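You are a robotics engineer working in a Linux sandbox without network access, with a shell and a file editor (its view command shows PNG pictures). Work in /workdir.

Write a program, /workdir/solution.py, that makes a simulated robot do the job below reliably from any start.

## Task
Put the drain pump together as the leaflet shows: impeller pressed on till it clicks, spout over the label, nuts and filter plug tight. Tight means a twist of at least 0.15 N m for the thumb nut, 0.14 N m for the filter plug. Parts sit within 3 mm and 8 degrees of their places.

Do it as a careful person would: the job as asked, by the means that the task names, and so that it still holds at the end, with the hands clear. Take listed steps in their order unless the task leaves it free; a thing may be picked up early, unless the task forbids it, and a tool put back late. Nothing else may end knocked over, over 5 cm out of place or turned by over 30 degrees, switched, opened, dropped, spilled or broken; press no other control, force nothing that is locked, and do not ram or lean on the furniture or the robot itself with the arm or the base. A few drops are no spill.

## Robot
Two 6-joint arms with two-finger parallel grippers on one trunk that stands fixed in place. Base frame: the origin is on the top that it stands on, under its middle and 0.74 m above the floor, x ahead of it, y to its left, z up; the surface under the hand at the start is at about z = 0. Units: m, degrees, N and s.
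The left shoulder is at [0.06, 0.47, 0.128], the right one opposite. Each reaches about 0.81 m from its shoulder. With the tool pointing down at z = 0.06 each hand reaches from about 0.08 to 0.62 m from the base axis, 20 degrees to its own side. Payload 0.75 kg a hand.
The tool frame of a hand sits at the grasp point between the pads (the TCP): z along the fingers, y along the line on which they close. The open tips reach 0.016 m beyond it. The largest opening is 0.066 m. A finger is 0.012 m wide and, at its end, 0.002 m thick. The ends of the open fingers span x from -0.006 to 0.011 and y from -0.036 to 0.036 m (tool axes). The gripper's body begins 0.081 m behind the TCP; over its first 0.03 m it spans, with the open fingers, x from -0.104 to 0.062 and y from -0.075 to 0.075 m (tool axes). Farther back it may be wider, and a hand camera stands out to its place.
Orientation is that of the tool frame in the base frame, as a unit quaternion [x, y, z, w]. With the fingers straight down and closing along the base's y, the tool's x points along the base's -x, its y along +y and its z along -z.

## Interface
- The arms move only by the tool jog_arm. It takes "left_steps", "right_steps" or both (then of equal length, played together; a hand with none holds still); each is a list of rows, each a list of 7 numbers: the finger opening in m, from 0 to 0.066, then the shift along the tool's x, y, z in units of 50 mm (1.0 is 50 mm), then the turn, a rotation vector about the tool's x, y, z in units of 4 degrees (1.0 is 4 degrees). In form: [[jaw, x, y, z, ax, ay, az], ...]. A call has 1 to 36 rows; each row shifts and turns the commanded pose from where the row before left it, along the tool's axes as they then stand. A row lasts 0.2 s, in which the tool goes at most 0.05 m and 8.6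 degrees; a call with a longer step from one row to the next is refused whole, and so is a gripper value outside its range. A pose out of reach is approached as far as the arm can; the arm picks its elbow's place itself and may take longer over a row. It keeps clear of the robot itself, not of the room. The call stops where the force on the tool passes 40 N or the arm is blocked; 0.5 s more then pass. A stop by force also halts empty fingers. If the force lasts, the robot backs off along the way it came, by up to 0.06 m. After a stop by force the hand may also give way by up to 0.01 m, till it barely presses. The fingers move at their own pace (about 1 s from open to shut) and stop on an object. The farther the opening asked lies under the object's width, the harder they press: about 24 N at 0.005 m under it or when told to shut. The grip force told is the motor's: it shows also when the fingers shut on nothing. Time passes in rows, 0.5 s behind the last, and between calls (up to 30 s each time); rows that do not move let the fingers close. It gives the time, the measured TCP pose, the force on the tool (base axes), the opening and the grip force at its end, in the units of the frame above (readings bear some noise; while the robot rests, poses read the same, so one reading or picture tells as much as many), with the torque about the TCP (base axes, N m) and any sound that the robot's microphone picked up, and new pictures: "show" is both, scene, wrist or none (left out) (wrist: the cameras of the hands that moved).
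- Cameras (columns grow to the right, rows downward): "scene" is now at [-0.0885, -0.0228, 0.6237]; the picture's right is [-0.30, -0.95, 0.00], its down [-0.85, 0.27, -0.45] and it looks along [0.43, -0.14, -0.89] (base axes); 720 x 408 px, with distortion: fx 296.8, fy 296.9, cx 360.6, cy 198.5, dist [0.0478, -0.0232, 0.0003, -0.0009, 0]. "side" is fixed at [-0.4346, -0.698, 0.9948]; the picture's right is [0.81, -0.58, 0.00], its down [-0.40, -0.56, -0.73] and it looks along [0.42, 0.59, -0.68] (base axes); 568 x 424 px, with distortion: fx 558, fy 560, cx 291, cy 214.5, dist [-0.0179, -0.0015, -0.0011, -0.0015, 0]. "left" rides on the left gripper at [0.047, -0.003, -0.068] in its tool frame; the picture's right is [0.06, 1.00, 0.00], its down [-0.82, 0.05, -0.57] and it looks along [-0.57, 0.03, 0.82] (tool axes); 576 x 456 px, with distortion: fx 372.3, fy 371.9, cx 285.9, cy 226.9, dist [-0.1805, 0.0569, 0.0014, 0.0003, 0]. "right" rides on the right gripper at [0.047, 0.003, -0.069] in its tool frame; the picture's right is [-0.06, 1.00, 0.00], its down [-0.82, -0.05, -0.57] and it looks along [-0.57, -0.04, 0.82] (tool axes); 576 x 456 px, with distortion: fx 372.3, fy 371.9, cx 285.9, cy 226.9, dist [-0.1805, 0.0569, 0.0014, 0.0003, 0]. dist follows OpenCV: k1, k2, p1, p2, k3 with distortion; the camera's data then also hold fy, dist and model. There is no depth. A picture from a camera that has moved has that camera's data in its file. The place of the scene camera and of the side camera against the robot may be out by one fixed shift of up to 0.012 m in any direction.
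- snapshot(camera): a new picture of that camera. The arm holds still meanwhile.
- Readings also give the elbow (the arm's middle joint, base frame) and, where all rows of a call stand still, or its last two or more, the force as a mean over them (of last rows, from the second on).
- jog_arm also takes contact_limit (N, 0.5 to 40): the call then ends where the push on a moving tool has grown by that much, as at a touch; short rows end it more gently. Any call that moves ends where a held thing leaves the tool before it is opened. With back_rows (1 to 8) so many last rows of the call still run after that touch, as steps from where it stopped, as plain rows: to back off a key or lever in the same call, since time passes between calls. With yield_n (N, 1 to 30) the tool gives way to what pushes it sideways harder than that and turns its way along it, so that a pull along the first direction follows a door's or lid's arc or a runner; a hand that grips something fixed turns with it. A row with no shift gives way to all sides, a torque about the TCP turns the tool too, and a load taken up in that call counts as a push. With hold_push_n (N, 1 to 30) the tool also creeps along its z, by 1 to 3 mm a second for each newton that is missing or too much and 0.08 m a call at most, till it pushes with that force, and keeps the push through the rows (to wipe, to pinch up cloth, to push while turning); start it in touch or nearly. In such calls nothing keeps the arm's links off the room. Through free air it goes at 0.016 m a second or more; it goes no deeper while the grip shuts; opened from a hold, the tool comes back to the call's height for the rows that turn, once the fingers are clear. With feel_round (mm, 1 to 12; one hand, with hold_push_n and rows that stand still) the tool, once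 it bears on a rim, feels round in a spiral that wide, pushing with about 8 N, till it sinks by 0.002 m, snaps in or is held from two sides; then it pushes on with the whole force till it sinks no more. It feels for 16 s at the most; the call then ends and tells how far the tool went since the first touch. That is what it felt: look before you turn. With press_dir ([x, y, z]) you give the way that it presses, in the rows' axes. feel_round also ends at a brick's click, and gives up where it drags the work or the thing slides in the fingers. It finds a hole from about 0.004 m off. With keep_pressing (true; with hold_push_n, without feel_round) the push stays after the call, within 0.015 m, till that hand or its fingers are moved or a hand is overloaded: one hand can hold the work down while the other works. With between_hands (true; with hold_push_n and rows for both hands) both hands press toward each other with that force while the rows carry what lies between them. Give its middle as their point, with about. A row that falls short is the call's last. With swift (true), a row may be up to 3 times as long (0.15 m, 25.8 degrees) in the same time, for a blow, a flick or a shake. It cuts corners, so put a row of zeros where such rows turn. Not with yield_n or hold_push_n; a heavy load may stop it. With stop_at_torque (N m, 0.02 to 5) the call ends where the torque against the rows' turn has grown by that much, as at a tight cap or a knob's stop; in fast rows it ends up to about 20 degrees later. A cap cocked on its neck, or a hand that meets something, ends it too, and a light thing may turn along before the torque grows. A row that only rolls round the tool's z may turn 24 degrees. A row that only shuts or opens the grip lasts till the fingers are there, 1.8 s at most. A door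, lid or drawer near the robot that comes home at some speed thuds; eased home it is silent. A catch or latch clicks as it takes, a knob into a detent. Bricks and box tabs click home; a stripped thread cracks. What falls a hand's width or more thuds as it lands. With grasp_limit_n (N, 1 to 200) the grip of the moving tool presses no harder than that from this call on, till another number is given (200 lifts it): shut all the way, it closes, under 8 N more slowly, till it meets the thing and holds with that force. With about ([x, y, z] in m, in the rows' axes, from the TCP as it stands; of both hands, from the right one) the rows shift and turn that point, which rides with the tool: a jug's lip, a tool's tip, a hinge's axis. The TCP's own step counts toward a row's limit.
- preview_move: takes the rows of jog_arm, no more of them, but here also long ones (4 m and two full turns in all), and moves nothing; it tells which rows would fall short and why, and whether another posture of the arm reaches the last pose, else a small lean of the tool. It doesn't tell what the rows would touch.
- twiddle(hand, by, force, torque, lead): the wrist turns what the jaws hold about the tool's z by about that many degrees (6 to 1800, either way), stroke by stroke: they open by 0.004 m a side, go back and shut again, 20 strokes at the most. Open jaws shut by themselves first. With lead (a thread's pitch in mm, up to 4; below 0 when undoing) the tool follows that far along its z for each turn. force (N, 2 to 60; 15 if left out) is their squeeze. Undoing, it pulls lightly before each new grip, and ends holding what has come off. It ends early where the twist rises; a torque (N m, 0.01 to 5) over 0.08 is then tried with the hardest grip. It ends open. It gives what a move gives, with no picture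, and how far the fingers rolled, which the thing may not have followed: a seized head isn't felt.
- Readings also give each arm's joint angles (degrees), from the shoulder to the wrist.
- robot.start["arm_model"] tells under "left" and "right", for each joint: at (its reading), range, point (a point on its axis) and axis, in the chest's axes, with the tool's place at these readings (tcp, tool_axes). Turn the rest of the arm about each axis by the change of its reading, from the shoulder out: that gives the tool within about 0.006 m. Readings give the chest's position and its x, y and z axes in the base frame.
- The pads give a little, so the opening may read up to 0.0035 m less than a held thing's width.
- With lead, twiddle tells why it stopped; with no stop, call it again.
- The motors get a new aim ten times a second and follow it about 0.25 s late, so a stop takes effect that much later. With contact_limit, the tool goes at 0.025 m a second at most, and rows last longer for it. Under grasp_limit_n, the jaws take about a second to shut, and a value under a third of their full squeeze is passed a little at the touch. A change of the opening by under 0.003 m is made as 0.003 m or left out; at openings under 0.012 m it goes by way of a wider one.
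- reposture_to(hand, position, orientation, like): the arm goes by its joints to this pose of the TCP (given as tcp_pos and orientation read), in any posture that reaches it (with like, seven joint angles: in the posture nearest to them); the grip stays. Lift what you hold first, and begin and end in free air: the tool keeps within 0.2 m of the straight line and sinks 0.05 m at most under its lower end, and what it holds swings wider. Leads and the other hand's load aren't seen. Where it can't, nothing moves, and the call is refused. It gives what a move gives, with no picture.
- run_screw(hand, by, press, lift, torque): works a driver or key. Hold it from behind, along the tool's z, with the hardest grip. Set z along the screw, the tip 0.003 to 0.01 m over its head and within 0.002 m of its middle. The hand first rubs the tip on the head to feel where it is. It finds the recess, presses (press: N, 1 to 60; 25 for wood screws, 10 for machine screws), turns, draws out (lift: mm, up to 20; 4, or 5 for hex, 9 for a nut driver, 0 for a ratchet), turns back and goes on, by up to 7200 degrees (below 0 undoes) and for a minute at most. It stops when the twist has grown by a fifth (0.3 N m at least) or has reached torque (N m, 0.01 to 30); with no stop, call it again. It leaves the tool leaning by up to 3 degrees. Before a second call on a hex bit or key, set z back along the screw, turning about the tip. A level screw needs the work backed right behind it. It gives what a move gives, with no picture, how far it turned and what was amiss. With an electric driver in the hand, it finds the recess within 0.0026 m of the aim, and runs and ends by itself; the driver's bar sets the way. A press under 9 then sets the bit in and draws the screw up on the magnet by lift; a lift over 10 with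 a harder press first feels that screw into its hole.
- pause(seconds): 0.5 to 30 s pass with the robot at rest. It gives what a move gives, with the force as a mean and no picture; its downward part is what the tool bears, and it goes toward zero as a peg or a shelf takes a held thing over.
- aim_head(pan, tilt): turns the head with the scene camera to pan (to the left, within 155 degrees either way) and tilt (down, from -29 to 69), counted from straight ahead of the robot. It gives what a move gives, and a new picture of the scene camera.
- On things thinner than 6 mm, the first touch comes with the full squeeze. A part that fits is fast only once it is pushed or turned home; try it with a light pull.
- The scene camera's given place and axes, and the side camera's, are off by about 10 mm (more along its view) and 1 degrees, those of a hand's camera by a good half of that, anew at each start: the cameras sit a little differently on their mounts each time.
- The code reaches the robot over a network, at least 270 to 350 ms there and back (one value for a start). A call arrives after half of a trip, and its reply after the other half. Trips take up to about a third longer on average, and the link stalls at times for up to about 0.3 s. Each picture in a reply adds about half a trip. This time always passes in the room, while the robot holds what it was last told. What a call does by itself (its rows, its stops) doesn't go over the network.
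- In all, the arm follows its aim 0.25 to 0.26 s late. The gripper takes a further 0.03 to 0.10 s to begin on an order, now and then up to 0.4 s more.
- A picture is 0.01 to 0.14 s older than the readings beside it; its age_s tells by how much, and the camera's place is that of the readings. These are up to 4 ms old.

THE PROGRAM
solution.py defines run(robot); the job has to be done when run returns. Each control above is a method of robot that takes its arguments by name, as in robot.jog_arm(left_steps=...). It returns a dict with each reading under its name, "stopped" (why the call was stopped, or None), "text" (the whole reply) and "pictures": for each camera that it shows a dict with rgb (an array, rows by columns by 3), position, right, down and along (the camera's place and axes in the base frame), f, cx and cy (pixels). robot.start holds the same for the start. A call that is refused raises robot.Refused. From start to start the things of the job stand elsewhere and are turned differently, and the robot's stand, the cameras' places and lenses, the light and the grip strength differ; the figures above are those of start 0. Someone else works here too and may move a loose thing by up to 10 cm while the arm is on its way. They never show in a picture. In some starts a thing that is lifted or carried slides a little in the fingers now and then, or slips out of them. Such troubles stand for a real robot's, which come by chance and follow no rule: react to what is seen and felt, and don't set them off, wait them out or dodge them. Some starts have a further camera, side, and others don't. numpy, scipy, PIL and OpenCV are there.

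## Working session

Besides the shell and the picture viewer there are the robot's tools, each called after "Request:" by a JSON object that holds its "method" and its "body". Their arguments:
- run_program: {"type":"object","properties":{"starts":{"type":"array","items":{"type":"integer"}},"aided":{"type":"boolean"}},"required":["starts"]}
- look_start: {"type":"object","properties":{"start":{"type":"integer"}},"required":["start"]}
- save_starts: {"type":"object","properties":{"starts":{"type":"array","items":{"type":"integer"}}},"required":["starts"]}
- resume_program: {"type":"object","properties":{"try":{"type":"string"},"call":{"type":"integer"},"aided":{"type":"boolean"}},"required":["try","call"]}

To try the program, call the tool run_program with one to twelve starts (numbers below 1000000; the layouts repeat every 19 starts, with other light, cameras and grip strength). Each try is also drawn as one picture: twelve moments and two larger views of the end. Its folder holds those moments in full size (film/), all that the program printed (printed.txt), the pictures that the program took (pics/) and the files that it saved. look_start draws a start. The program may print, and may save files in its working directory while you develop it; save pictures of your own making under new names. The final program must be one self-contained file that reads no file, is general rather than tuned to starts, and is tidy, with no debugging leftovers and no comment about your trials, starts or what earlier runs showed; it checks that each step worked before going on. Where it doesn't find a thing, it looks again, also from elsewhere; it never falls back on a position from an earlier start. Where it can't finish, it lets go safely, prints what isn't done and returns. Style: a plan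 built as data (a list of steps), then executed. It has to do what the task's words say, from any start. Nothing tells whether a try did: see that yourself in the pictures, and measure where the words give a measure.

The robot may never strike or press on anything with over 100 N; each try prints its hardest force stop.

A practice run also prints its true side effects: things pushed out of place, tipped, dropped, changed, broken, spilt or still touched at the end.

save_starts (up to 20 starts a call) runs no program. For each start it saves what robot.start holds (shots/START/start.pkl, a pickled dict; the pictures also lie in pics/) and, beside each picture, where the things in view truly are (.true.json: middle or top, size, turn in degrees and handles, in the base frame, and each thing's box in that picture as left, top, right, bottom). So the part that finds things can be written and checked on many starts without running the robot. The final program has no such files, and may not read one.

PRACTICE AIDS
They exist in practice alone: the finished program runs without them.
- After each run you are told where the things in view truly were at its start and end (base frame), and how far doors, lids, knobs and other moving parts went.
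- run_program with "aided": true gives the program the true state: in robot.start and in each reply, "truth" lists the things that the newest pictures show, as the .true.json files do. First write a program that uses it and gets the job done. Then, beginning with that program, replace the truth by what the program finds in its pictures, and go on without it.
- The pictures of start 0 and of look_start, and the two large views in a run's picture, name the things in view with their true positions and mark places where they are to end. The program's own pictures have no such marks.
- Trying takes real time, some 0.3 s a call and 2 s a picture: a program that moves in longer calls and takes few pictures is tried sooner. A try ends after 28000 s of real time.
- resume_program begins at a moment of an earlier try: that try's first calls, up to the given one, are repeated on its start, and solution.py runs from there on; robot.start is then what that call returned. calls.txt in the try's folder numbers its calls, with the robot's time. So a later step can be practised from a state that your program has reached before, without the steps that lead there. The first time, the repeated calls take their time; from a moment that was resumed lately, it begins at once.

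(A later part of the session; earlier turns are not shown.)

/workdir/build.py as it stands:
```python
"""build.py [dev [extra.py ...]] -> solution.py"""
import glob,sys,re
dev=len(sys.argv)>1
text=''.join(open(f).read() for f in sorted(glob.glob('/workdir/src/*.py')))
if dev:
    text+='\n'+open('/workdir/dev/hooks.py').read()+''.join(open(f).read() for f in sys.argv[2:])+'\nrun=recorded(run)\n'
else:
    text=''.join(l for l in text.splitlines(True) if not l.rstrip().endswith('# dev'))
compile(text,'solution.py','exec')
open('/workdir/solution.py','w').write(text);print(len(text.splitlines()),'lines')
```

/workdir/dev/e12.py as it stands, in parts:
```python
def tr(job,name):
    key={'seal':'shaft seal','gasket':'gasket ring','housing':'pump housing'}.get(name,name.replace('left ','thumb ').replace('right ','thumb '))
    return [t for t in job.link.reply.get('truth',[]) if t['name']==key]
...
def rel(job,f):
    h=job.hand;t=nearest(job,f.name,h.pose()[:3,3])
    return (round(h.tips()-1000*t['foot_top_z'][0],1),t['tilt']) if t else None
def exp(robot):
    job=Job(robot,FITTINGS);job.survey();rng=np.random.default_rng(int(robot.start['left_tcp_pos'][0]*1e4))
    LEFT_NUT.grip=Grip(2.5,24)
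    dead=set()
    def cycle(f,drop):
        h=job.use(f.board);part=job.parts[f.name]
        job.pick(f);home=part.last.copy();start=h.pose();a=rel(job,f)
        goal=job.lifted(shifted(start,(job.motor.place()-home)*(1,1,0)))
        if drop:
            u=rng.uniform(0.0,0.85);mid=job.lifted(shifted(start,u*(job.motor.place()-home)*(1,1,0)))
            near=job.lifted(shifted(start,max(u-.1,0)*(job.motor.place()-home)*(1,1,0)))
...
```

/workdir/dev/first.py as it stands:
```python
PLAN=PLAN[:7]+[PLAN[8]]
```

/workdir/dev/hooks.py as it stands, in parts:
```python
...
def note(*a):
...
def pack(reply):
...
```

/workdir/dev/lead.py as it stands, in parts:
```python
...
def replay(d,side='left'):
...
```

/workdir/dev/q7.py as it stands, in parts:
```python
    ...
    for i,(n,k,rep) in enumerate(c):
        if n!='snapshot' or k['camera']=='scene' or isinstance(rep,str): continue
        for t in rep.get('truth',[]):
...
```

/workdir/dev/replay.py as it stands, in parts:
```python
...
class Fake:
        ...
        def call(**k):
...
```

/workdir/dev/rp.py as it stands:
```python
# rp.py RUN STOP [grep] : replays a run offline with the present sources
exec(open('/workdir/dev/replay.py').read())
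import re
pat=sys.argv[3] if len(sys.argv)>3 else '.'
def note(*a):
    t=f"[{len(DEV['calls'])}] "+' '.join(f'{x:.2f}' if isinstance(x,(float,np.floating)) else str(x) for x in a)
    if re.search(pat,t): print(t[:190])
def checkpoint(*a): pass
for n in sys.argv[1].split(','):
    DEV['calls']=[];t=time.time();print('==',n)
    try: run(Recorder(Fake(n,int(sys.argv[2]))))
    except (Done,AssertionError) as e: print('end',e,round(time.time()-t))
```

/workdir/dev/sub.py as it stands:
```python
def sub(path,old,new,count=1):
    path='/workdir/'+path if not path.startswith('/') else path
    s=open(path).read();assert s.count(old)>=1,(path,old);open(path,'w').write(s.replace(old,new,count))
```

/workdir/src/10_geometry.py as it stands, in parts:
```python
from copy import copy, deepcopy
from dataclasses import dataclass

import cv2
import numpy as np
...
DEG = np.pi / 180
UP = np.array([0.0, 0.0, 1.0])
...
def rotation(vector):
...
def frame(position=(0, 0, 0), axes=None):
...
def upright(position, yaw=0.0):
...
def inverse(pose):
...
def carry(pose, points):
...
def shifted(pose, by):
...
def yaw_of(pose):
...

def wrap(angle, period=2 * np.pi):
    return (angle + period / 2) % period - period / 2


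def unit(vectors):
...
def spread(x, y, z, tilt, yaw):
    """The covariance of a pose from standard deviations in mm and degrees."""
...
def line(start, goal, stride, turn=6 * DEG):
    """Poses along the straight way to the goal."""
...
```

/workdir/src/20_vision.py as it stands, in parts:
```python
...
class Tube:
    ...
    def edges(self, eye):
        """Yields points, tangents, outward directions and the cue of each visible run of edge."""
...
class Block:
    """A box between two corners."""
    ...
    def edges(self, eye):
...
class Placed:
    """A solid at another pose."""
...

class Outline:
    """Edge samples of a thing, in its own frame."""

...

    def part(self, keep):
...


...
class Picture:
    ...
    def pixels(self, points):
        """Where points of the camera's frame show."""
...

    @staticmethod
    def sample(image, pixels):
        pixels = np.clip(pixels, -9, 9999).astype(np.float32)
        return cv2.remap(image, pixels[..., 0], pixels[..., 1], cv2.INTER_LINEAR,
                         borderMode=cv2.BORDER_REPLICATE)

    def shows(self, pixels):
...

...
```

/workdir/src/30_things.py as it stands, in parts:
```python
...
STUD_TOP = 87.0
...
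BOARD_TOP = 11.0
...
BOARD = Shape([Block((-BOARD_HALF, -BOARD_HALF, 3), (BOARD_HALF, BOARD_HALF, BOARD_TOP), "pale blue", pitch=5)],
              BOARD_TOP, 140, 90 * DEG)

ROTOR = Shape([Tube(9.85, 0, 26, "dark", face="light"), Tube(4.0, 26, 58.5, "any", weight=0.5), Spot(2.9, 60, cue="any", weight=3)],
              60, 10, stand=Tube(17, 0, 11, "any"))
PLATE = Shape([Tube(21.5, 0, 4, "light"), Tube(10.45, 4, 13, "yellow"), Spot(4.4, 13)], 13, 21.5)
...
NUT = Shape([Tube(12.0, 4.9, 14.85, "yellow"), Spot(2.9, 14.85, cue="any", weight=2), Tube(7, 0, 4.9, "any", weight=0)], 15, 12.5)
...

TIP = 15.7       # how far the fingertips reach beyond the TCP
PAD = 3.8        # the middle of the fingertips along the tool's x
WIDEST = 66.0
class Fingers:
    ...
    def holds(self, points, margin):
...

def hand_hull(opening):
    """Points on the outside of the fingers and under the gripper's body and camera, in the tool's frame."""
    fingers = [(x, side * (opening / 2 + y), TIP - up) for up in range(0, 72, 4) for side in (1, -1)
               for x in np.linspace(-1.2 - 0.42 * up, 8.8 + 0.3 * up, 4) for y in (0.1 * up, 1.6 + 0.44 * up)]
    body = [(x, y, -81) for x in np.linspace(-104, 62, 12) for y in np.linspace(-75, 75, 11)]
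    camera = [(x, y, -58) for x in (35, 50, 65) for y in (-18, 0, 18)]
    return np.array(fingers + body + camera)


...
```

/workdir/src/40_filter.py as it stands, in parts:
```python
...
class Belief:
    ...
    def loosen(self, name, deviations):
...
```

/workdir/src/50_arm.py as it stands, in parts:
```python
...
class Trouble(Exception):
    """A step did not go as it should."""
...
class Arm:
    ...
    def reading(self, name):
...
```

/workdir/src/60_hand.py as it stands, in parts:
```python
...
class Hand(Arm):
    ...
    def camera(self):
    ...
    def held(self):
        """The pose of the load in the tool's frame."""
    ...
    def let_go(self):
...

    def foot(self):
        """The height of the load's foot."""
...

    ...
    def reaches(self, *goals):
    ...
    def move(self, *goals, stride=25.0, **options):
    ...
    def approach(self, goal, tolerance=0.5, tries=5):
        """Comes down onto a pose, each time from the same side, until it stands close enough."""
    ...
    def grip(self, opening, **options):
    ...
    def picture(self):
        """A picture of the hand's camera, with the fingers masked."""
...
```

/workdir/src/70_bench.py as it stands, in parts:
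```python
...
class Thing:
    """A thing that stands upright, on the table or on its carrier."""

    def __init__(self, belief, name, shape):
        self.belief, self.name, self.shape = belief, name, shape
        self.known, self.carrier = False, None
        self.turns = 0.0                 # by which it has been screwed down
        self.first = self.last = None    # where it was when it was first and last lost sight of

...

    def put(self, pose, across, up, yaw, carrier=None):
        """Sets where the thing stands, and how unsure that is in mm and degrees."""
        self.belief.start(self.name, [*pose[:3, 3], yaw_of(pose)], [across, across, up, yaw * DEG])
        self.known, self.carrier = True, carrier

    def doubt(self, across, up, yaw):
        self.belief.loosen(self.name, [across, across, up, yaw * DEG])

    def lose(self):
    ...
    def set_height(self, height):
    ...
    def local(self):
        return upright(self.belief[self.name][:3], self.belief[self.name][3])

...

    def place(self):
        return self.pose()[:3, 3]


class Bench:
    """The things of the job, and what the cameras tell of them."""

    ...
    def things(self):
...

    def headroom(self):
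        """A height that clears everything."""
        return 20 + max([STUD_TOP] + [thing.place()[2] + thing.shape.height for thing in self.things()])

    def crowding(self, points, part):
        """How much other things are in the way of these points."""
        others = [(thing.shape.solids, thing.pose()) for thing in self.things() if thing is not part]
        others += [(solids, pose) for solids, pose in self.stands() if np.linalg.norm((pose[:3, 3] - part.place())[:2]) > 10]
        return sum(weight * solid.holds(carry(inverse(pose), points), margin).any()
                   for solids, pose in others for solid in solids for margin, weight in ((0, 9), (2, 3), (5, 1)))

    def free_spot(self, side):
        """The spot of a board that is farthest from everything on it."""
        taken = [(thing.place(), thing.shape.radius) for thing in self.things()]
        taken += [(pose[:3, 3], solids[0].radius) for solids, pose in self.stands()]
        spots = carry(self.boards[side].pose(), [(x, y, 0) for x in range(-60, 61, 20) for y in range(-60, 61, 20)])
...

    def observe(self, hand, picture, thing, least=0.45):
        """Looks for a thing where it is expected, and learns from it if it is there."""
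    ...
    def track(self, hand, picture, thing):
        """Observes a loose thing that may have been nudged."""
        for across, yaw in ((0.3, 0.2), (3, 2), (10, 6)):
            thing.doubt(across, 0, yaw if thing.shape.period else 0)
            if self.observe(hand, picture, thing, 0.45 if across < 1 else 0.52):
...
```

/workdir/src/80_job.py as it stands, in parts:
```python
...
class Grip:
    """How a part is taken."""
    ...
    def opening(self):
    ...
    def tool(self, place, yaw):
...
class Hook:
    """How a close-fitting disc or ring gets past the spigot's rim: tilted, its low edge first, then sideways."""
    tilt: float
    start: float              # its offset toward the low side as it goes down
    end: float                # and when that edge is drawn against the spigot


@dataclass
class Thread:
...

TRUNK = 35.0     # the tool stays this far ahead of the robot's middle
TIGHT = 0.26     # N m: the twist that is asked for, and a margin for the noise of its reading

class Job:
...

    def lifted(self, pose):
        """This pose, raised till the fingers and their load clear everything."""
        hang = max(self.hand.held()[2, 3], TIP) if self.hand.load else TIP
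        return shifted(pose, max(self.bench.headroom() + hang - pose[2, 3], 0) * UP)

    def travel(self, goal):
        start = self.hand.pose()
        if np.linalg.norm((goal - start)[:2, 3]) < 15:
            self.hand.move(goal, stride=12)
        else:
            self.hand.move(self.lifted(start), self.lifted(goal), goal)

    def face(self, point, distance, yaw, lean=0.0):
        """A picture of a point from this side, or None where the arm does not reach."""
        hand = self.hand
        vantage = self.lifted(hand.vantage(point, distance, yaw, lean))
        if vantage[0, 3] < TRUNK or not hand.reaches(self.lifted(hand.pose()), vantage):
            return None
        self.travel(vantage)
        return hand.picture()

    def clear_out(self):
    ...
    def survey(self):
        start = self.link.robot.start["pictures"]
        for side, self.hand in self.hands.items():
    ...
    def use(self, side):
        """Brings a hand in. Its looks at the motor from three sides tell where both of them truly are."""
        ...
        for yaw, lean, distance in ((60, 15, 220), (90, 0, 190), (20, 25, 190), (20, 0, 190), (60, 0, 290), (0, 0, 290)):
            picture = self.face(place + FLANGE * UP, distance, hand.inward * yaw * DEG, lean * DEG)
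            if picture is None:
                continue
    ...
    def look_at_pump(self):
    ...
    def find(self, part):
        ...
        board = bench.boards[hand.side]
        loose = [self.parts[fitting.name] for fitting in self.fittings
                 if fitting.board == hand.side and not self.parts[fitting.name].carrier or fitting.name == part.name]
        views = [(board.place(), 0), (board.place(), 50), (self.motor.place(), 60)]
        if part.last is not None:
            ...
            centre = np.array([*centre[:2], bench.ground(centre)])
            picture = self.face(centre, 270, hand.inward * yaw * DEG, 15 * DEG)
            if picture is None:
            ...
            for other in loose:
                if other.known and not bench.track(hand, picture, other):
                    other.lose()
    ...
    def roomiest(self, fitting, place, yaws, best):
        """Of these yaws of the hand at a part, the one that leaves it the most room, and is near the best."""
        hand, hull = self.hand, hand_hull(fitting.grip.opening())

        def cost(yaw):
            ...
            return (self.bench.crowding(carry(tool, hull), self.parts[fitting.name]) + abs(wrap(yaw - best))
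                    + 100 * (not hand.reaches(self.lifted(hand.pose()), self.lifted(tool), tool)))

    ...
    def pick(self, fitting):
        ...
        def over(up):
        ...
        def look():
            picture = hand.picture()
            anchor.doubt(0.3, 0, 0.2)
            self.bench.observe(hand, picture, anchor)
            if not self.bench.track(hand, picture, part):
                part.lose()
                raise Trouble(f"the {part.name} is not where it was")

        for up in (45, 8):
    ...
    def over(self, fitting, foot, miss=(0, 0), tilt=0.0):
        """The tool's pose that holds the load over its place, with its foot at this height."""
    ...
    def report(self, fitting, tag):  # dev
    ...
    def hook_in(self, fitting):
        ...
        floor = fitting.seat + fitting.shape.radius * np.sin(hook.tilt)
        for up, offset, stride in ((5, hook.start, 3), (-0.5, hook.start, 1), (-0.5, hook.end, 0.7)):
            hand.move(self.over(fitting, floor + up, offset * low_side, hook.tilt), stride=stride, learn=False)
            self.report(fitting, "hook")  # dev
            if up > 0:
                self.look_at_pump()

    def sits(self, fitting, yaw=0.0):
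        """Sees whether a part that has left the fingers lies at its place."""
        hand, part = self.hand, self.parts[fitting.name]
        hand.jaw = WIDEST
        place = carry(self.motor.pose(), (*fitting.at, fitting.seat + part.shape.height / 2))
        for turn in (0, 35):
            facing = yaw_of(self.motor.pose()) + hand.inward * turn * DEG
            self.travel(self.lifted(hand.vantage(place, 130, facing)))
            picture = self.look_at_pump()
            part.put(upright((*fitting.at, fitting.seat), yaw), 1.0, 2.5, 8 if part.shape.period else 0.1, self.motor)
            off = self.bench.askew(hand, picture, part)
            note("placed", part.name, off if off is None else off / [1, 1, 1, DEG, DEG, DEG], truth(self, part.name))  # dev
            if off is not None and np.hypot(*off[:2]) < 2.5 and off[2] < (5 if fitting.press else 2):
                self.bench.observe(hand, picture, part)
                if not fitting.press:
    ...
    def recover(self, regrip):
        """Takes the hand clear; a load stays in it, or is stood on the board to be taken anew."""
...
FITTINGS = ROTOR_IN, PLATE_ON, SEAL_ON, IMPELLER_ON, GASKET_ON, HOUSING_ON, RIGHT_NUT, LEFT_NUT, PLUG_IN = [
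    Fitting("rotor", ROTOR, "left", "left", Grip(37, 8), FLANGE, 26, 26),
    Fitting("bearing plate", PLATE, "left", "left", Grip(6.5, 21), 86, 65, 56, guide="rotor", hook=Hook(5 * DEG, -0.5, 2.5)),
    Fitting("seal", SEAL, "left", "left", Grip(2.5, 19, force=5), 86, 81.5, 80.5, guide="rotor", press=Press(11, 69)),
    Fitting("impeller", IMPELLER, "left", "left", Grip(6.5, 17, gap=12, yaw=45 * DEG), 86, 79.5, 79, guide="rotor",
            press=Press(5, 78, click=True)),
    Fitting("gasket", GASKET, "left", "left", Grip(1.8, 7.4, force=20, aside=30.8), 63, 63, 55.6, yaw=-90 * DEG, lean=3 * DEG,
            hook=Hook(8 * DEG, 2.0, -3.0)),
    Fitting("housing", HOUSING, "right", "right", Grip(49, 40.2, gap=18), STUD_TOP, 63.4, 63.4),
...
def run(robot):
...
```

View /workdir/pics/m.png

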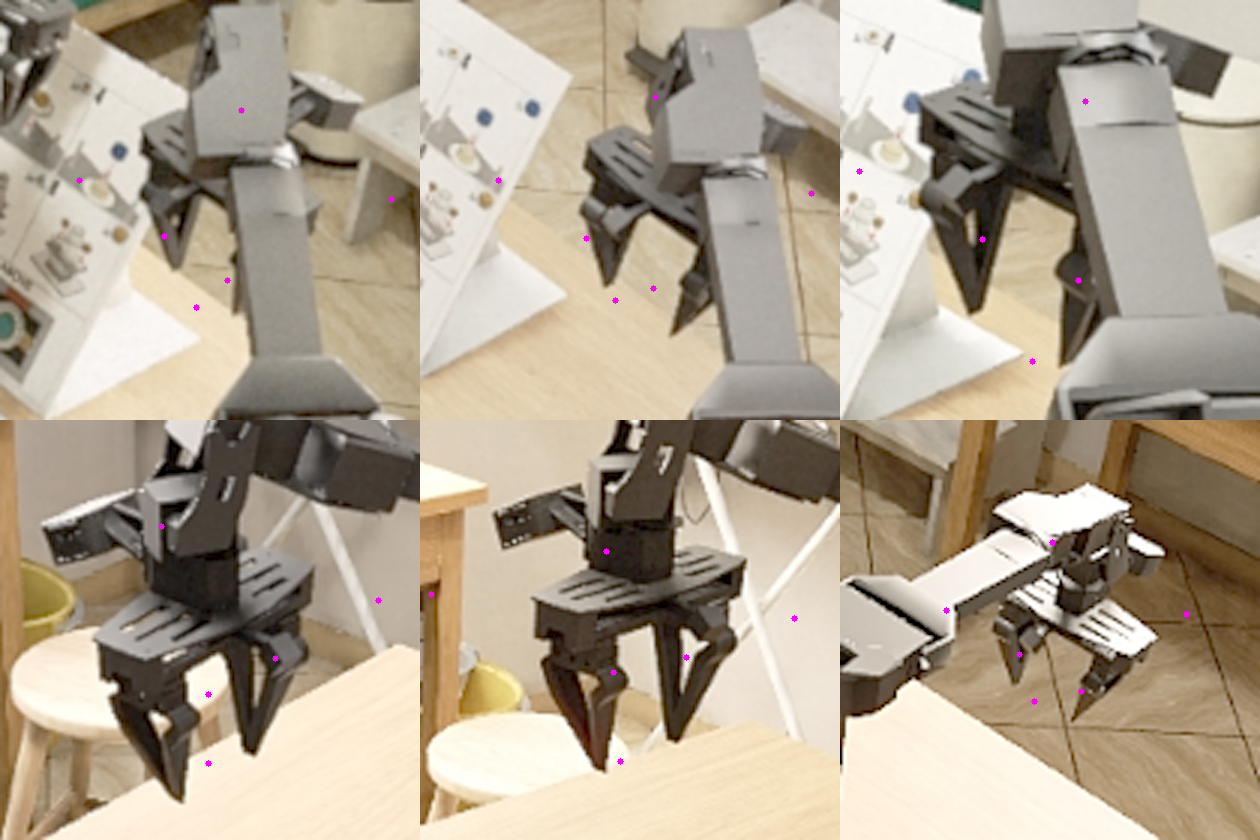

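```bash
cd /workdir && cp -r src /tmp/src_039 && mkdir -p bak && cp -r src bak/src_039 && python3 - <<'E'
exec(open('/workdir/dev/sub.py').read())
sub('src/10_geometry.py','from dataclasses import dataclass\n','from dataclasses import dataclass\nfrom functools import cache\n')
sub('src/10_geometry.py','def wrap(','''def tilt_of(pose):
    return np.arccos(np.clip(pose[2, 2], -1, 1))


def wrap(''')
sub('src/20_vision.py','class Outline:','''@cache
def skin(*solids):
    """Points all over the edges of solids."""
    eyes = 999 * np.r_[np.eye(3), -np.eye(3)] + 9
    points = np.concatenate([run[0] for solid in solids for eye in eyes for run in solid.edges(eye)])
    return points[np.unique(np.round(points / 4), axis=0, return_index=True)[1]]


class Outline:''')
# ---- things with six degrees of freedom
sub('src/70_bench.py','"""A thing that stands upright, on the table or on its carrier."""','"""A thing on the table or on its carrier."""')
sub('src/70_bench.py','self.known, self.carrier = False, None\n','self.known, self.carrier, self.axes = False, None, np.eye(3)\n')
sub('src/70_bench.py','''    def put(self, pose, across, up, yaw, carrier=None):
        """Sets where the thing stands, and how unsure that is in mm and degrees."""
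        self.belief.start(self.name, [*pose[:3, 3], yaw_of(pose)], [across, across, up, yaw * DEG])
        self.known, self.carrier = True, carrier

    def doubt(self, across, up, yaw):
        self.belief.loosen(self.name, [across, across, up, yaw * DEG])
''','''    def put(self, pose, across, up, yaw, tilt=0.0, carrier=None):
        """Sets where the thing is, and how unsure that is in mm and degrees."""
        self.belief.start(self.name, [*pose[:3, 3], 0, 0, 0], np.sqrt(spread(across, across, up, tilt, yaw).diagonal()))
        self.known, self.carrier, self.axes = True, carrier, pose[:3, :3]

    def doubt(self, across, yaw):
        self.belief.loosen(self.name, [across, across, 0, 0, 0, yaw * DEG])
''')
sub('src/70_bench.py','return upright(self.belief[self.name][:3], self.belief[self.name][3])','return frame(self.belief[self.name][:3], rotation(self.belief[self.name][3:]) @ self.axes)')
sub('src/70_bench.py','''    def place(self):
        return self.pose()[:3, 3]
''','''    def place(self):
        return self.pose()[:3, 3]

    def stands(self):
        return tilt_of(self.pose()) < DEG
''')
sub('src/70_bench.py','thing.doubt(across, 0, yaw if thing.shape.period else 0)','thing.doubt(across, yaw if thing.shape.period or not thing.stands() else 0)')
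sub('src/70_bench.py','''    def headroom(self):
        """A height that clears everything."""
        return 20 + max([STUD_TOP] + [thing.place()[2] + thing.shape.height for thing in self.things()])
''','''    def headroom(self):
        """A height that clears everything."""
        return 20 + max([STUD_TOP] + [thing.place()[2] + thing.shape.height for thing in self.things()])

    def ceiling(self, points):
        """The height at which each of these points clears what is known to lie below it."""
        heights = np.full(len(points), 38.0)
        for solids, pose in [(thing.shape.solids, thing.pose()) for thing in self.things()] + self.stands():
            for solid in solids:
                outside = carry(pose, skin(solid))
                middle = (outside.min(0) + outside.max(0))[:2] / 2
                near = np.linalg.norm(points[:, :2] - middle, axis=1) < np.linalg.norm(outside[:, :2] - middle, axis=1).max() + 18
                heights[near] = np.maximum(heights[near], outside[:, 2].max() + 15)
        return heights
''')
sub('src/70_bench.py','''    def observe(self, hand''','''    @staticmethod
    def in_view(hand, picture, thing):
        return picture.shows(picture.pixels(carry(inverse(hand.camera()), thing.place()))[None])[0]

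    def observe(self, hand''')
sub('src/60_hand.py','''    def foot(self):''','''    def hull(self):
        """Points on the outside of the hand and its load, in the tool's frame."""
        points = hand_hull(max(self.jaw, self.opening()))
        return np.r_[points, carry(self.held(), skin(*self.load.shape.solids))] if self.load else points

    def foot(self):''')
sub('src/30_things.py','def hand_hull(opening):','@cache\ndef hand_hull(opening):')
j='src/80_job.py'
sub(j,'''    def lifted(self, pose):
        """This pose, raised till the fingers and their load clear everything."""
        hang = max(self.hand.held()[2, 3], TIP) if self.hand.load else TIP
        return shifted(pose, max(self.bench.headroom() + hang - pose[2, 3], 0) * UP)

    def travel(self, goal):
        start = self.hand.pose()
        if np.linalg.norm((goal - start)[:2, 3]) < 15:
            self.hand.move(goal, stride=12)
        else:
            self.hand.move(self.lifted(start), self.lifted(goal), goal)
''','''    def loose(self):
        """The parts of this hand's board that are not yet on the pump."""
        parts = [self.parts[fitting.name] for fitting in self.fittings if fitting.board == self.hand.side]
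        return [part for part in parts if not part.carrier and part is not self.hand.load]

    def least_height(self, pose, low=False):
        """The height at which the hand clears everything in this pose. A load is carried low."""
        points = carry(pose, self.hand.hull())
        low = (low or self.hand.load) and all(thing.known for thing in (self.motor, *self.loose()))
        return pose[2, 3] + ((self.bench.ceiling(points) if low else self.bench.headroom()) - points[:, 2]).max()

    def lifted(self, pose, low=False):
        return shifted(pose, max(self.least_height(pose, low) - pose[2, 3], 0) * UP)

    def way_to(self, goal):
        """Poses that lead to the goal over whatever lies between, with ramps where the height changes."""
        start = self.hand.pose()
        if np.linalg.norm((goal - start)[:2, 3]) < 15:
            return line(start, goal, 12)
        way = [start, *line(start, goal, 16 if self.hand.load else 24)]
        places, least = np.array([pose[:3, 3] for pose in way]), np.array([self.least_height(pose) for pose in way])
        least[[0, -1]] = np.maximum(least, places[:, 2])[[0, -1]]
        heights = (least - np.linalg.norm(places[:, None, :2] - places[:, :2], axis=2)).max(1)
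        return [shifted(pose, (height - pose[2, 3]) * UP) for pose, height in zip(way, heights)] + [goal]

    def within_reach(self, goal):
        return goal[0, 3] > TRUNK and self.hand.reaches(*self.way_to(goal))

    def travel(self, goal):
        self.hand.move(*self.way_to(goal))
''')
sub(j,'''        hand = self.hand
        vantage = self.lifted(hand.vantage(point, distance, yaw, lean))
        if vantage[0, 3] < TRUNK or not hand.reaches(self.lifted(hand.pose()), vantage):
            return None
        self.travel(vantage)
        return hand.picture()
''','''        vantage = self.lifted(self.hand.vantage(point, distance, yaw, lean))
        if not self.within_reach(vantage):
            return None
        self.travel(vantage)
        return self.hand.picture()
''')
sub(j,'''        loose = [self.parts[fitting.name] for fitting in self.fittings
                 if fitting.board == hand.side and not self.parts[fitting.name].carrier or fitting.name == part.name]
''','''        loose = self.loose() + [part] * (part not in self.loose())
''')
sub(j,'if other.known and not bench.track(hand, picture, other):','if other.known and (other is part or bench.in_view(hand, picture, other)) and not bench.track(hand, picture, other):')
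sub(j,'+ 100 * (not hand.reaches(self.lifted(hand.pose()), self.lifted(tool), tool)))','+ 100 * (not self.within_reach(tool)))')
sub(j,'''            picture = hand.picture()
            anchor.doubt(0.3, 0, 0.2)
            self.bench.observe(hand, picture, anchor)
            if not self.bench.track(hand, picture, part):
                part.lose()
                raise Trouble(f"the {part.name} is not where it was")
''','''            picture, before = hand.picture(), part.place()
            anchor.doubt(0.3, 0.2)
            self.bench.observe(hand, picture, anchor)
            if not self.bench.track(hand, picture, part):
                part.lose()
            if not part.known or np.linalg.norm((part.place() - before)[:2]) > 8:
                raise Trouble(f"the {part.name} is not where it was")
''')
sub(j,'8 if part.shape.period else 0.1, self.motor)','8 if part.shape.period else 0.1, carrier=self.motor)')
# ---- hook and nudge
sub(j,'''    start: float              # its offset toward the low side as it goes down
    end: float                # and when that edge is drawn against the spigot
''','''    start: float              # its offset toward the low side as it goes down
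    end: float                # and when that edge is drawn against the spigot
    up: float                 # how high over the flange it is drawn
    nudge: tuple              # opening, height and distance from the axis of fingertips that touch it where it has caught
''')
sub(j,'''        for up, offset, stride in ((5, hook.start, 3), (-0.5, hook.start, 1), (-0.5, hook.end, 0.7)):
            hand.move(self.over(fitting, floor + up, offset * low_side, hook.tilt), stride=stride, learn=False)
            self.report(fitting, "hook")  # dev
            if up > 0:
                self.look_at_pump()
''','''
        def tilted(up, offset):
            return self.over(fitting, floor + up, offset * low_side, hook.tilt)

        hand.move(tilted(6, hook.start), stride=3, learn=False)
        self.look_at_pump()
        hand.approach(tilted(hook.up, hook.start), 0.7, tries=3)
        self.report(fitting, "hook")  # dev
        for up in (hook.up, -0.5):
            hand.move(tilted(up, hook.end), stride=0.7, learn=False)
            self.report(fitting, "hook")  # dev

    def nudge(self, fitting, lean):
        """Slides a part that has caught on the spigot's rim off it; `lean` is the turn by which it is tilted."""
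        hand, (opening, height, distance) = self.hand, fitting.hook.nudge
        way = np.sign(fitting.hook.end) * unit(np.cross(lean, UP))
        yaw = hand.inward * 30 * DEG + wrap(np.arctan2(way[1], way[0]) - hand.inward * 30 * DEG, 180 * DEG)

        def behind(gap):
            return Grip(height, opening).tool(self.motor.place() - (distance + gap) * way, yaw)

        hand.jaw = opening
        self.travel(shifted(behind(4), 15 * UP))
        self.look_at_pump()
        hand.approach(behind(4), 1.0)
        hand.move(behind(-5), stride=1, learn=False)
        note("nudged", hand.reading("contact_force"), (hand.pose() - behind(0))[:3, 3] @ way)  # dev
        hand.move(behind(3), stride=2, learn=False)
        self.clear_out()
''')
sub(j,'''        for turn in (0, 35):
            facing = yaw_of(self.motor.pose()) + hand.inward * turn * DEG
''','''        for turn in (0, 35, 0, 35) if fitting.hook else (0, 35):
            hand.jaw, facing = WIDEST, yaw_of(self.motor.pose()) + hand.inward * turn * DEG
''')
sub(j,'''        hand, part = self.hand, self.parts[fitting.name]
        hand.jaw = WIDEST
        place = carry(self.motor.pose(), (*fitting.at, fitting.seat + part''','''        hand, part = self.hand, self.parts[fitting.name]
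        place = carry(self.motor.pose(), (*fitting.at, fitting.seat + part''')
sub(j,'''            if off is not None and np.hypot(*off[:2]) < 2.5 and off[2] < (5 if fitting.press else 2):
''','''            if off is None:
                continue
            if fitting.hook and off[2] + part.shape.radius * np.hypot(*off[3:5]) > 3:
                self.nudge(fitting, part.pose()[:3, :3] @ off[3:])
            elif np.hypot(*off[:2]) < 2.5 and off[2] < (5 if fitting.press else 2):
''')
sub(j,'hook=Hook(5 * DEG, -0.5, 2.5)),','\n            hook=Hook(5 * DEG, -0.5, 4.0, 2.4, (10, 67, 15.9))),')
sub(j,'guide="rotor", \n','guide="rotor",\n')
sub(j,'hook=Hook(8 * DEG, 2.0, -3.0)),','hook=Hook(8 * DEG, 2.0, -5.0, 1.8, (30, 57.5, 37.8))),')
sub(j,'''        hand, hull = self.hand, hand_hull(fitting.grip.opening())
''','''        hull = hand_hull(fitting.grip.opening())
''')
E
python3 build.py dev dev/first.py; python3 --version
```

```text
1884 lines
Python 3.13.15
```

```bash
cd /workdir && python3 - <<'E'
import json,numpy as np
for s in range(19):
    T={t['name']:t for t in json.load(open(f'shots/{s}/pics/000_scene.true.json'))['things']}
    b=T['rotor board'];l=T.get('pump leaflet');m=T['pump motor'];h=T['housing board']
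    a=np.radians(b['yaw']+90);R=np.array([[np.cos(a),np.sin(a)],[-np.sin(a),np.cos(a)]])
    print(s,'board',np.round(1000*np.array(b['centre'][:2])),b['yaw']+90,'leaflet',l and (np.round(1000*R@(np.array(l['centre'])-b['centre'])[:2]),l['yaw']-b['yaw'],l['size']),'motor',np.round(1000*np.array(m['centre'][:2])),'right',np.round(1000*np.array(h['centre'][:2])),h['yaw']+90)
E
```

```text
0 board [180. 200.] 0.0 leaflet (array([223., 109.]), 1.0, [0.42, 0.193, 0.265]) motor [190. -32.] right [ 180. -240.] 0.0
1 board [130. 250.] 0.0 leaflet (array([257.,  86.]), -3.0, [0.42, 0.193, 0.265]) motor [127.  25.] right [ 142. -191.] -2.0
2 board [130. 250.] 0.0 leaflet (array([237.,  66.]), -6.0, [0.42, 0.193, 0.265]) motor [130.  36.] right [ 143. -189.] -7.0
3 board [280. 250.] 0.0 leaflet (array([216., 153.]), 0.0, [0.42, 0.193, 0.265]) motor [241.  32.] right [ 292. -190.] 0.0
4 board [230. 250.] 0.0 leaflet (array([234., 133.]), -1.0, [0.42, 0.193, 0.265]) motor [194.  39.] right [ 235. -184.] -1.0
5 board [277. 246.] 3.0 leaflet (array([239., 140.]), -6.0, [0.42, 0.193, 0.265]) motor [284.  20.] right [ 280. -190.] 0.0
6 board [130. 250.] 0.0 leaflet (array([234.,  86.]), -3.0, [0.42, 0.193, 0.265]) motor [138.  23.] right [ 148. -180.] -3.0
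7 board [180. 200.] 0.0 leaflet (array([227., 140.]), 0.0, [0.42, 0.193, 0.265]) motor [193.   0.] right [ 195. -235.] 4.0
8 board [275. 244.] 3.0 leaflet (array([233., 141.]), -2.0, [0.42, 0.193, 0.265]) motor [258.  23.] right [ 292. -190.] 4.0
9 board [130. 250.] 0.0 leaflet (array([235.,  95.]), 4.0, [0.42, 0.193, 0.265]) motor [134.  25.] right [ 130. -190.] 0.0
10 board [130. 250.] 0.0 leaflet (array([251., 119.]), -2.0, [0.42, 0.193, 0.265]) motor [134.  20.] right [ 130. -187.] -2.0
11 board [130. 250.] 0.0 leaflet (array([265.,  99.]), 0.0, [0.42, 0.193, 0.265]) motor [140.  19.] right [ 130. -190.] 0.0
12 board [130. 250.] 0.0 leaflet (array([236., 109.]), 6.0, [0.42, 0.193, 0.265]) motor [140.  38.] right [ 148. -184.] 2.0
13 board [130. 250.] 0.0 leaflet (array([256., 105.]), -1.0, [0.42, 0.193, 0.265]) motor [137.  47.] right [ 130. -190.] 0.0
14 board [130. 250.] 0.0 leaflet (array([230.,  73.]), 1.0, [0.42, 0.193, 0.265]) motor [123.  48.] right [ 143. -197.] -5.0
15 board [130. 250.] 0.0 leaflet (array([227.,  88.]), 4.0, [0.42, 0.193, 0.265]) motor [140.  45.] right [ 135. -183.] -3.0
16 board [170. 191.] -2.0 leaflet (array([216., 147.]), 4.0, [0.42, 0.193, 0.265]) motor [195. -18.] right [ 180. -240.] 0.0
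17 board [280. 250.] 0.0 leaflet (array([224., 151.]), 1.0, [0.42, 0.193, 0.265]) motor [226.  37.] right [ 284. -182.] -2.0
18 board [126. 250.] -3.0 leaflet (array([217., 106.]), 4.0, [0.42, 0.193, 0.265]) motor [142.  51.] right [ 146. -185.] -10.0
```

```bash
cd /workdir && python3 - <<'E'
exec(open('/workdir/dev/sub.py').read())
j='src/80_job.py'
t='src/30_things.py'
sub(t,'''    body = [(x, y, -81) for x in np.linspace(-104, 62, 12) for y in np.linspace(-75, 75, 11)]
''','''    body = [(x, y, -81) for x in np.linspace(-104, 62, 12) for y in np.linspace(-75, 75, 11) if x > -50 or abs(y) < 35]
''')
sub(t,'''              BOARD_TOP, 140, 90 * DEG)
''','''              BOARD_TOP, 140, 90 * DEG)
# The room of the leaflet's easel, in the frame of the left board, behind which it stands.
EASEL = Placed(Block((0, -150, -20), (250, 370, 300), "any"), frame((130, 0, 0), rotation((0, 20 * DEG, 0))))
''')
sub(j,'''        return goal[0, 3] > TRUNK and self.hand.reaches(*self.way_to(goal))
''','''        way, back = self.way_to(goal), inverse(self.bench.boards["left"].pose())
        return (not TRUNK.holds(goal[:3, 3], 0) and self.hand.reaches(*way)
                and not any(EASEL.holds(carry(back @ pose, self.hand.hull()), 0).any() for pose in way[1:]))
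''')
sub(j,'''TRUNK = 35.0     # the tool stays this far ahead of the robot's middle
''','')
sub(t,'''TIP = 15.7 ''','''TRUNK = Block((-999, -160, -9), (35, 160, 999), "any")    # where the tool would be too near the robot's trunk

TIP = 15.7 ''')
sub(j,'''    def face(self, point, distance, yaw, lean=0.0):
        """A picture of a point from this side, or None where the arm does not reach."""
        vantage = self.lifted(self.hand.vantage(point, distance, yaw, lean))
        if not self.within_reach(vantage):
            return None
        self.travel(vantage)
''','''    def face(self, point, distance, yaw, lean=0.0, low=False):
        """A picture of a point from this side, or None where the arm does not reach."""
        vantage = self.lifted(self.hand.vantage(point, distance, self.hand.inward * yaw * DEG, lean * DEG), low)
        if not self.within_reach(vantage):
            return None
        self.travel(vantage)
''')
sub(j,'distance, hand.inward * yaw * DEG, lean * DEG)\n            if picture is None','distance, yaw, lean)\n            if picture is None')
sub(j,'self.face(centre, 270, hand.inward * yaw * DEG, 15 * DEG)','self.face(centre, 270, yaw, 15)')
sub(j,'''            if off is None:
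                continue
            if fitting.hook and off[2] + part.shape.radius * np.hypot(*off[3:5]) > 3:
                self.nudge(fitting, part.pose()[:3, :3] @ off[3:])
            elif np.hypot(*off[:2]) < 2.5 and off[2] < (5 if fitting.press else 2):
                self.bench.observe(hand, picture, part)
                if not fitting.press:
                    part.set_height(fitting.seat)
                return True
        part.lose()
        return False
''','''            caught = off is not None and fitting.hook and off[2] + part.shape.radius * np.hypot(*off[3:5]) > 3
            if off is not None and not caught and np.hypot(*off[:2]) < 2.5 and off[2] < (5 if fitting.press else 2):
                self.bench.observe(hand, picture, part)
                if not fitting.press:
                    part.set_height(fitting.seat)
                return True
            part.lose()
            if caught:
                self.nudge(fitting, self.motor.axes @ part.axes @ off[3:])
        return False
''')
E
cat > dev/e13.py <<'E'

def tr(job,name):
    key={'seal':'shaft seal','gasket':'gasket ring','housing':'pump housing'}.get(name,name.replace('left ','thumb ').replace('right ','thumb '))
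    return [t for t in job.link.reply.get('truth',[]) if t['name']==key]
def nearest(job,name,p,skip=()):
    T=[t for t in tr(job,name) if all(np.linalg.norm(1000*np.array(t['centre'])[:2]-s[:2])>14 for s in skip)]
    return min(T,key=lambda t:np.linalg.norm(1000*np.array(t['centre'])[:2]-p[:2])) if T else None
def exp(robot):
    job=Job(robot,FITTINGS);job.survey();rng=np.random.default_rng(int(robot.start['left_tcp_pos'][0]*1e4))
    cases=[];nuts=[]
    def shot(h,p):
        return dict(data=pack({'pictures':{'c':job.link.reply['pictures'][h.side]}})['pictures']['c'],camera=h.camera(),hidden=p.hidden>0.5)
    for f in FITTINGS:
        try:
            h=job.use(f.board);part=job.parts[f.name]
            job.pick(f);high=rng.uniform()<0.45
            goal=job.lifted(job.over(f,f.rim)) if f is not LEFT_NUT else job.lifted(shifted(h.pose(),(job.motor.place()+(0,-47,0)-h.pose()[:3,3])*(1,1,0)))
            way=job.way_to(goal);k=int(rng.uniform(0.1,0.8)*len(way))
            if high: way=[shifted(p,max(125-p[2,3],0)*UP) for p in way]
            h.move(*way[:k+1]);foot=h.foot();h.let_go();h.jaw=min(f.grip.width+25,66);h.move(*way[k+1:k+3],learn=False)
            part.carrier=job.motor;last=part.last.copy()
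            h.jaw=66;job.clear_out();job.link.call('pause',seconds=2)
            job.link.call('snapshot',camera='scene')
            skip=[p.place() for p in job.parts.values() if p.known and p.shape is NUT]+nuts if f.shape is NUT else []
            t=nearest(job,f.name,last,skip)
            case=dict(name=f.name,high=high,foot=foot,last=last,wide=[],close=[],things={x.name:x.pose() for x in job.bench.things()+list(job.bench.boards.values())},firsts={p.name:p.first for p in job.parts.values()})
            for yaw in (0,50,90):
                p=job.face(np.array([*last[:2],11]),270,yaw,15)
                if p: case['wide'].append(shot(h,p));t=nearest(job,f.name,last,skip) or t;break
            note('DROP',f.name,'high' if high else 'low','foot',foot,'from',last[:2],t and (1000*np.array(t['centre']),t['tilt']))
            if not t: continue
            c=1000*np.array(t['centre']);case['truth']=t
            if f.shape is NUT: nuts.append(c)
            for yaw in (0,50,90):
                p=job.face(np.array([*(c[:2]+rng.uniform(-70,70,2)),11]),270,yaw,15)
                if p: case['wide'].append(shot(h,p));break
            for yaw in (0,120,60,-60,180):
                v=job.lifted(h.vantage(c,120+2*f.shape.radius,h.inward*yaw*DEG),True);v=shifted(v,max(1000*t['foot_top_z'][1]+45-v[2,3],0)*UP)
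                if len(case['close'])<3 and job.within_reach(v):
                    job.travel(v);case['close'].append(shot(h,h.picture()));case['truth']=nearest(job,f.name,c) or t
            cases.append(case)
        except Trouble as e:
            note('EVENT',f.name,str(e)[:80]);job.parts[f.name].carrier=job.motor;job.parts[f.name].known=False
            try: job.recover(True)
            except Trouble as e: note('EVENT2',e)
        pickle.dump(cases,open('cases.pkl','wb'))
run=exp
E
python3 build.py dev dev/e13.py; cat dev/common.py | head -5
python3 - <<'E'
import sys
sys.argv=['x']
exec(open('/workdir/dev/replay.py').read())
E
```

```text
1934 lines
import glob,pickle,json,sys
for f in sorted(glob.glob('/workdir/src/*.py'))+['/workdir/dev/hooks.py']: exec(compile(open(f).read(),f,'exec'))
```

```bash
cd /workdir && timeout 500 python3 dev/rp.py 038_start21 400 'pick|placed|TROUBLE|hook' | cut -c1-150; grep -E "pick" runs/038_start21/log.txt | cut -c1-100 | head -3
```

```text
== 038_start21
[18] pick rotor [180.11 197.57  10.94] yaw -1.34 TRUE rel [ 50. 164.] z [11. 71.] yaw -90.0 tilt 0
end (43, 'pause', 'reposture_to') 19
[18] pick rotor [180.11 197.57  10.94] yaw -1.34 TRUE rel [ 50. 164.] z [11. 71.] yaw -90.0 tilt 0
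[70] pick bearing plate [ 78.64 310.3   10.94] yaw -0.76 TRUE rel [-50. 274.] z [11. 24.] yaw -90.0 
[133] pick seal [ 77.55 250.21  11.07] yaw -0.73 TRUE rel [-50. 214.] z [11. 20.] yaw -90.0 tilt 0
```

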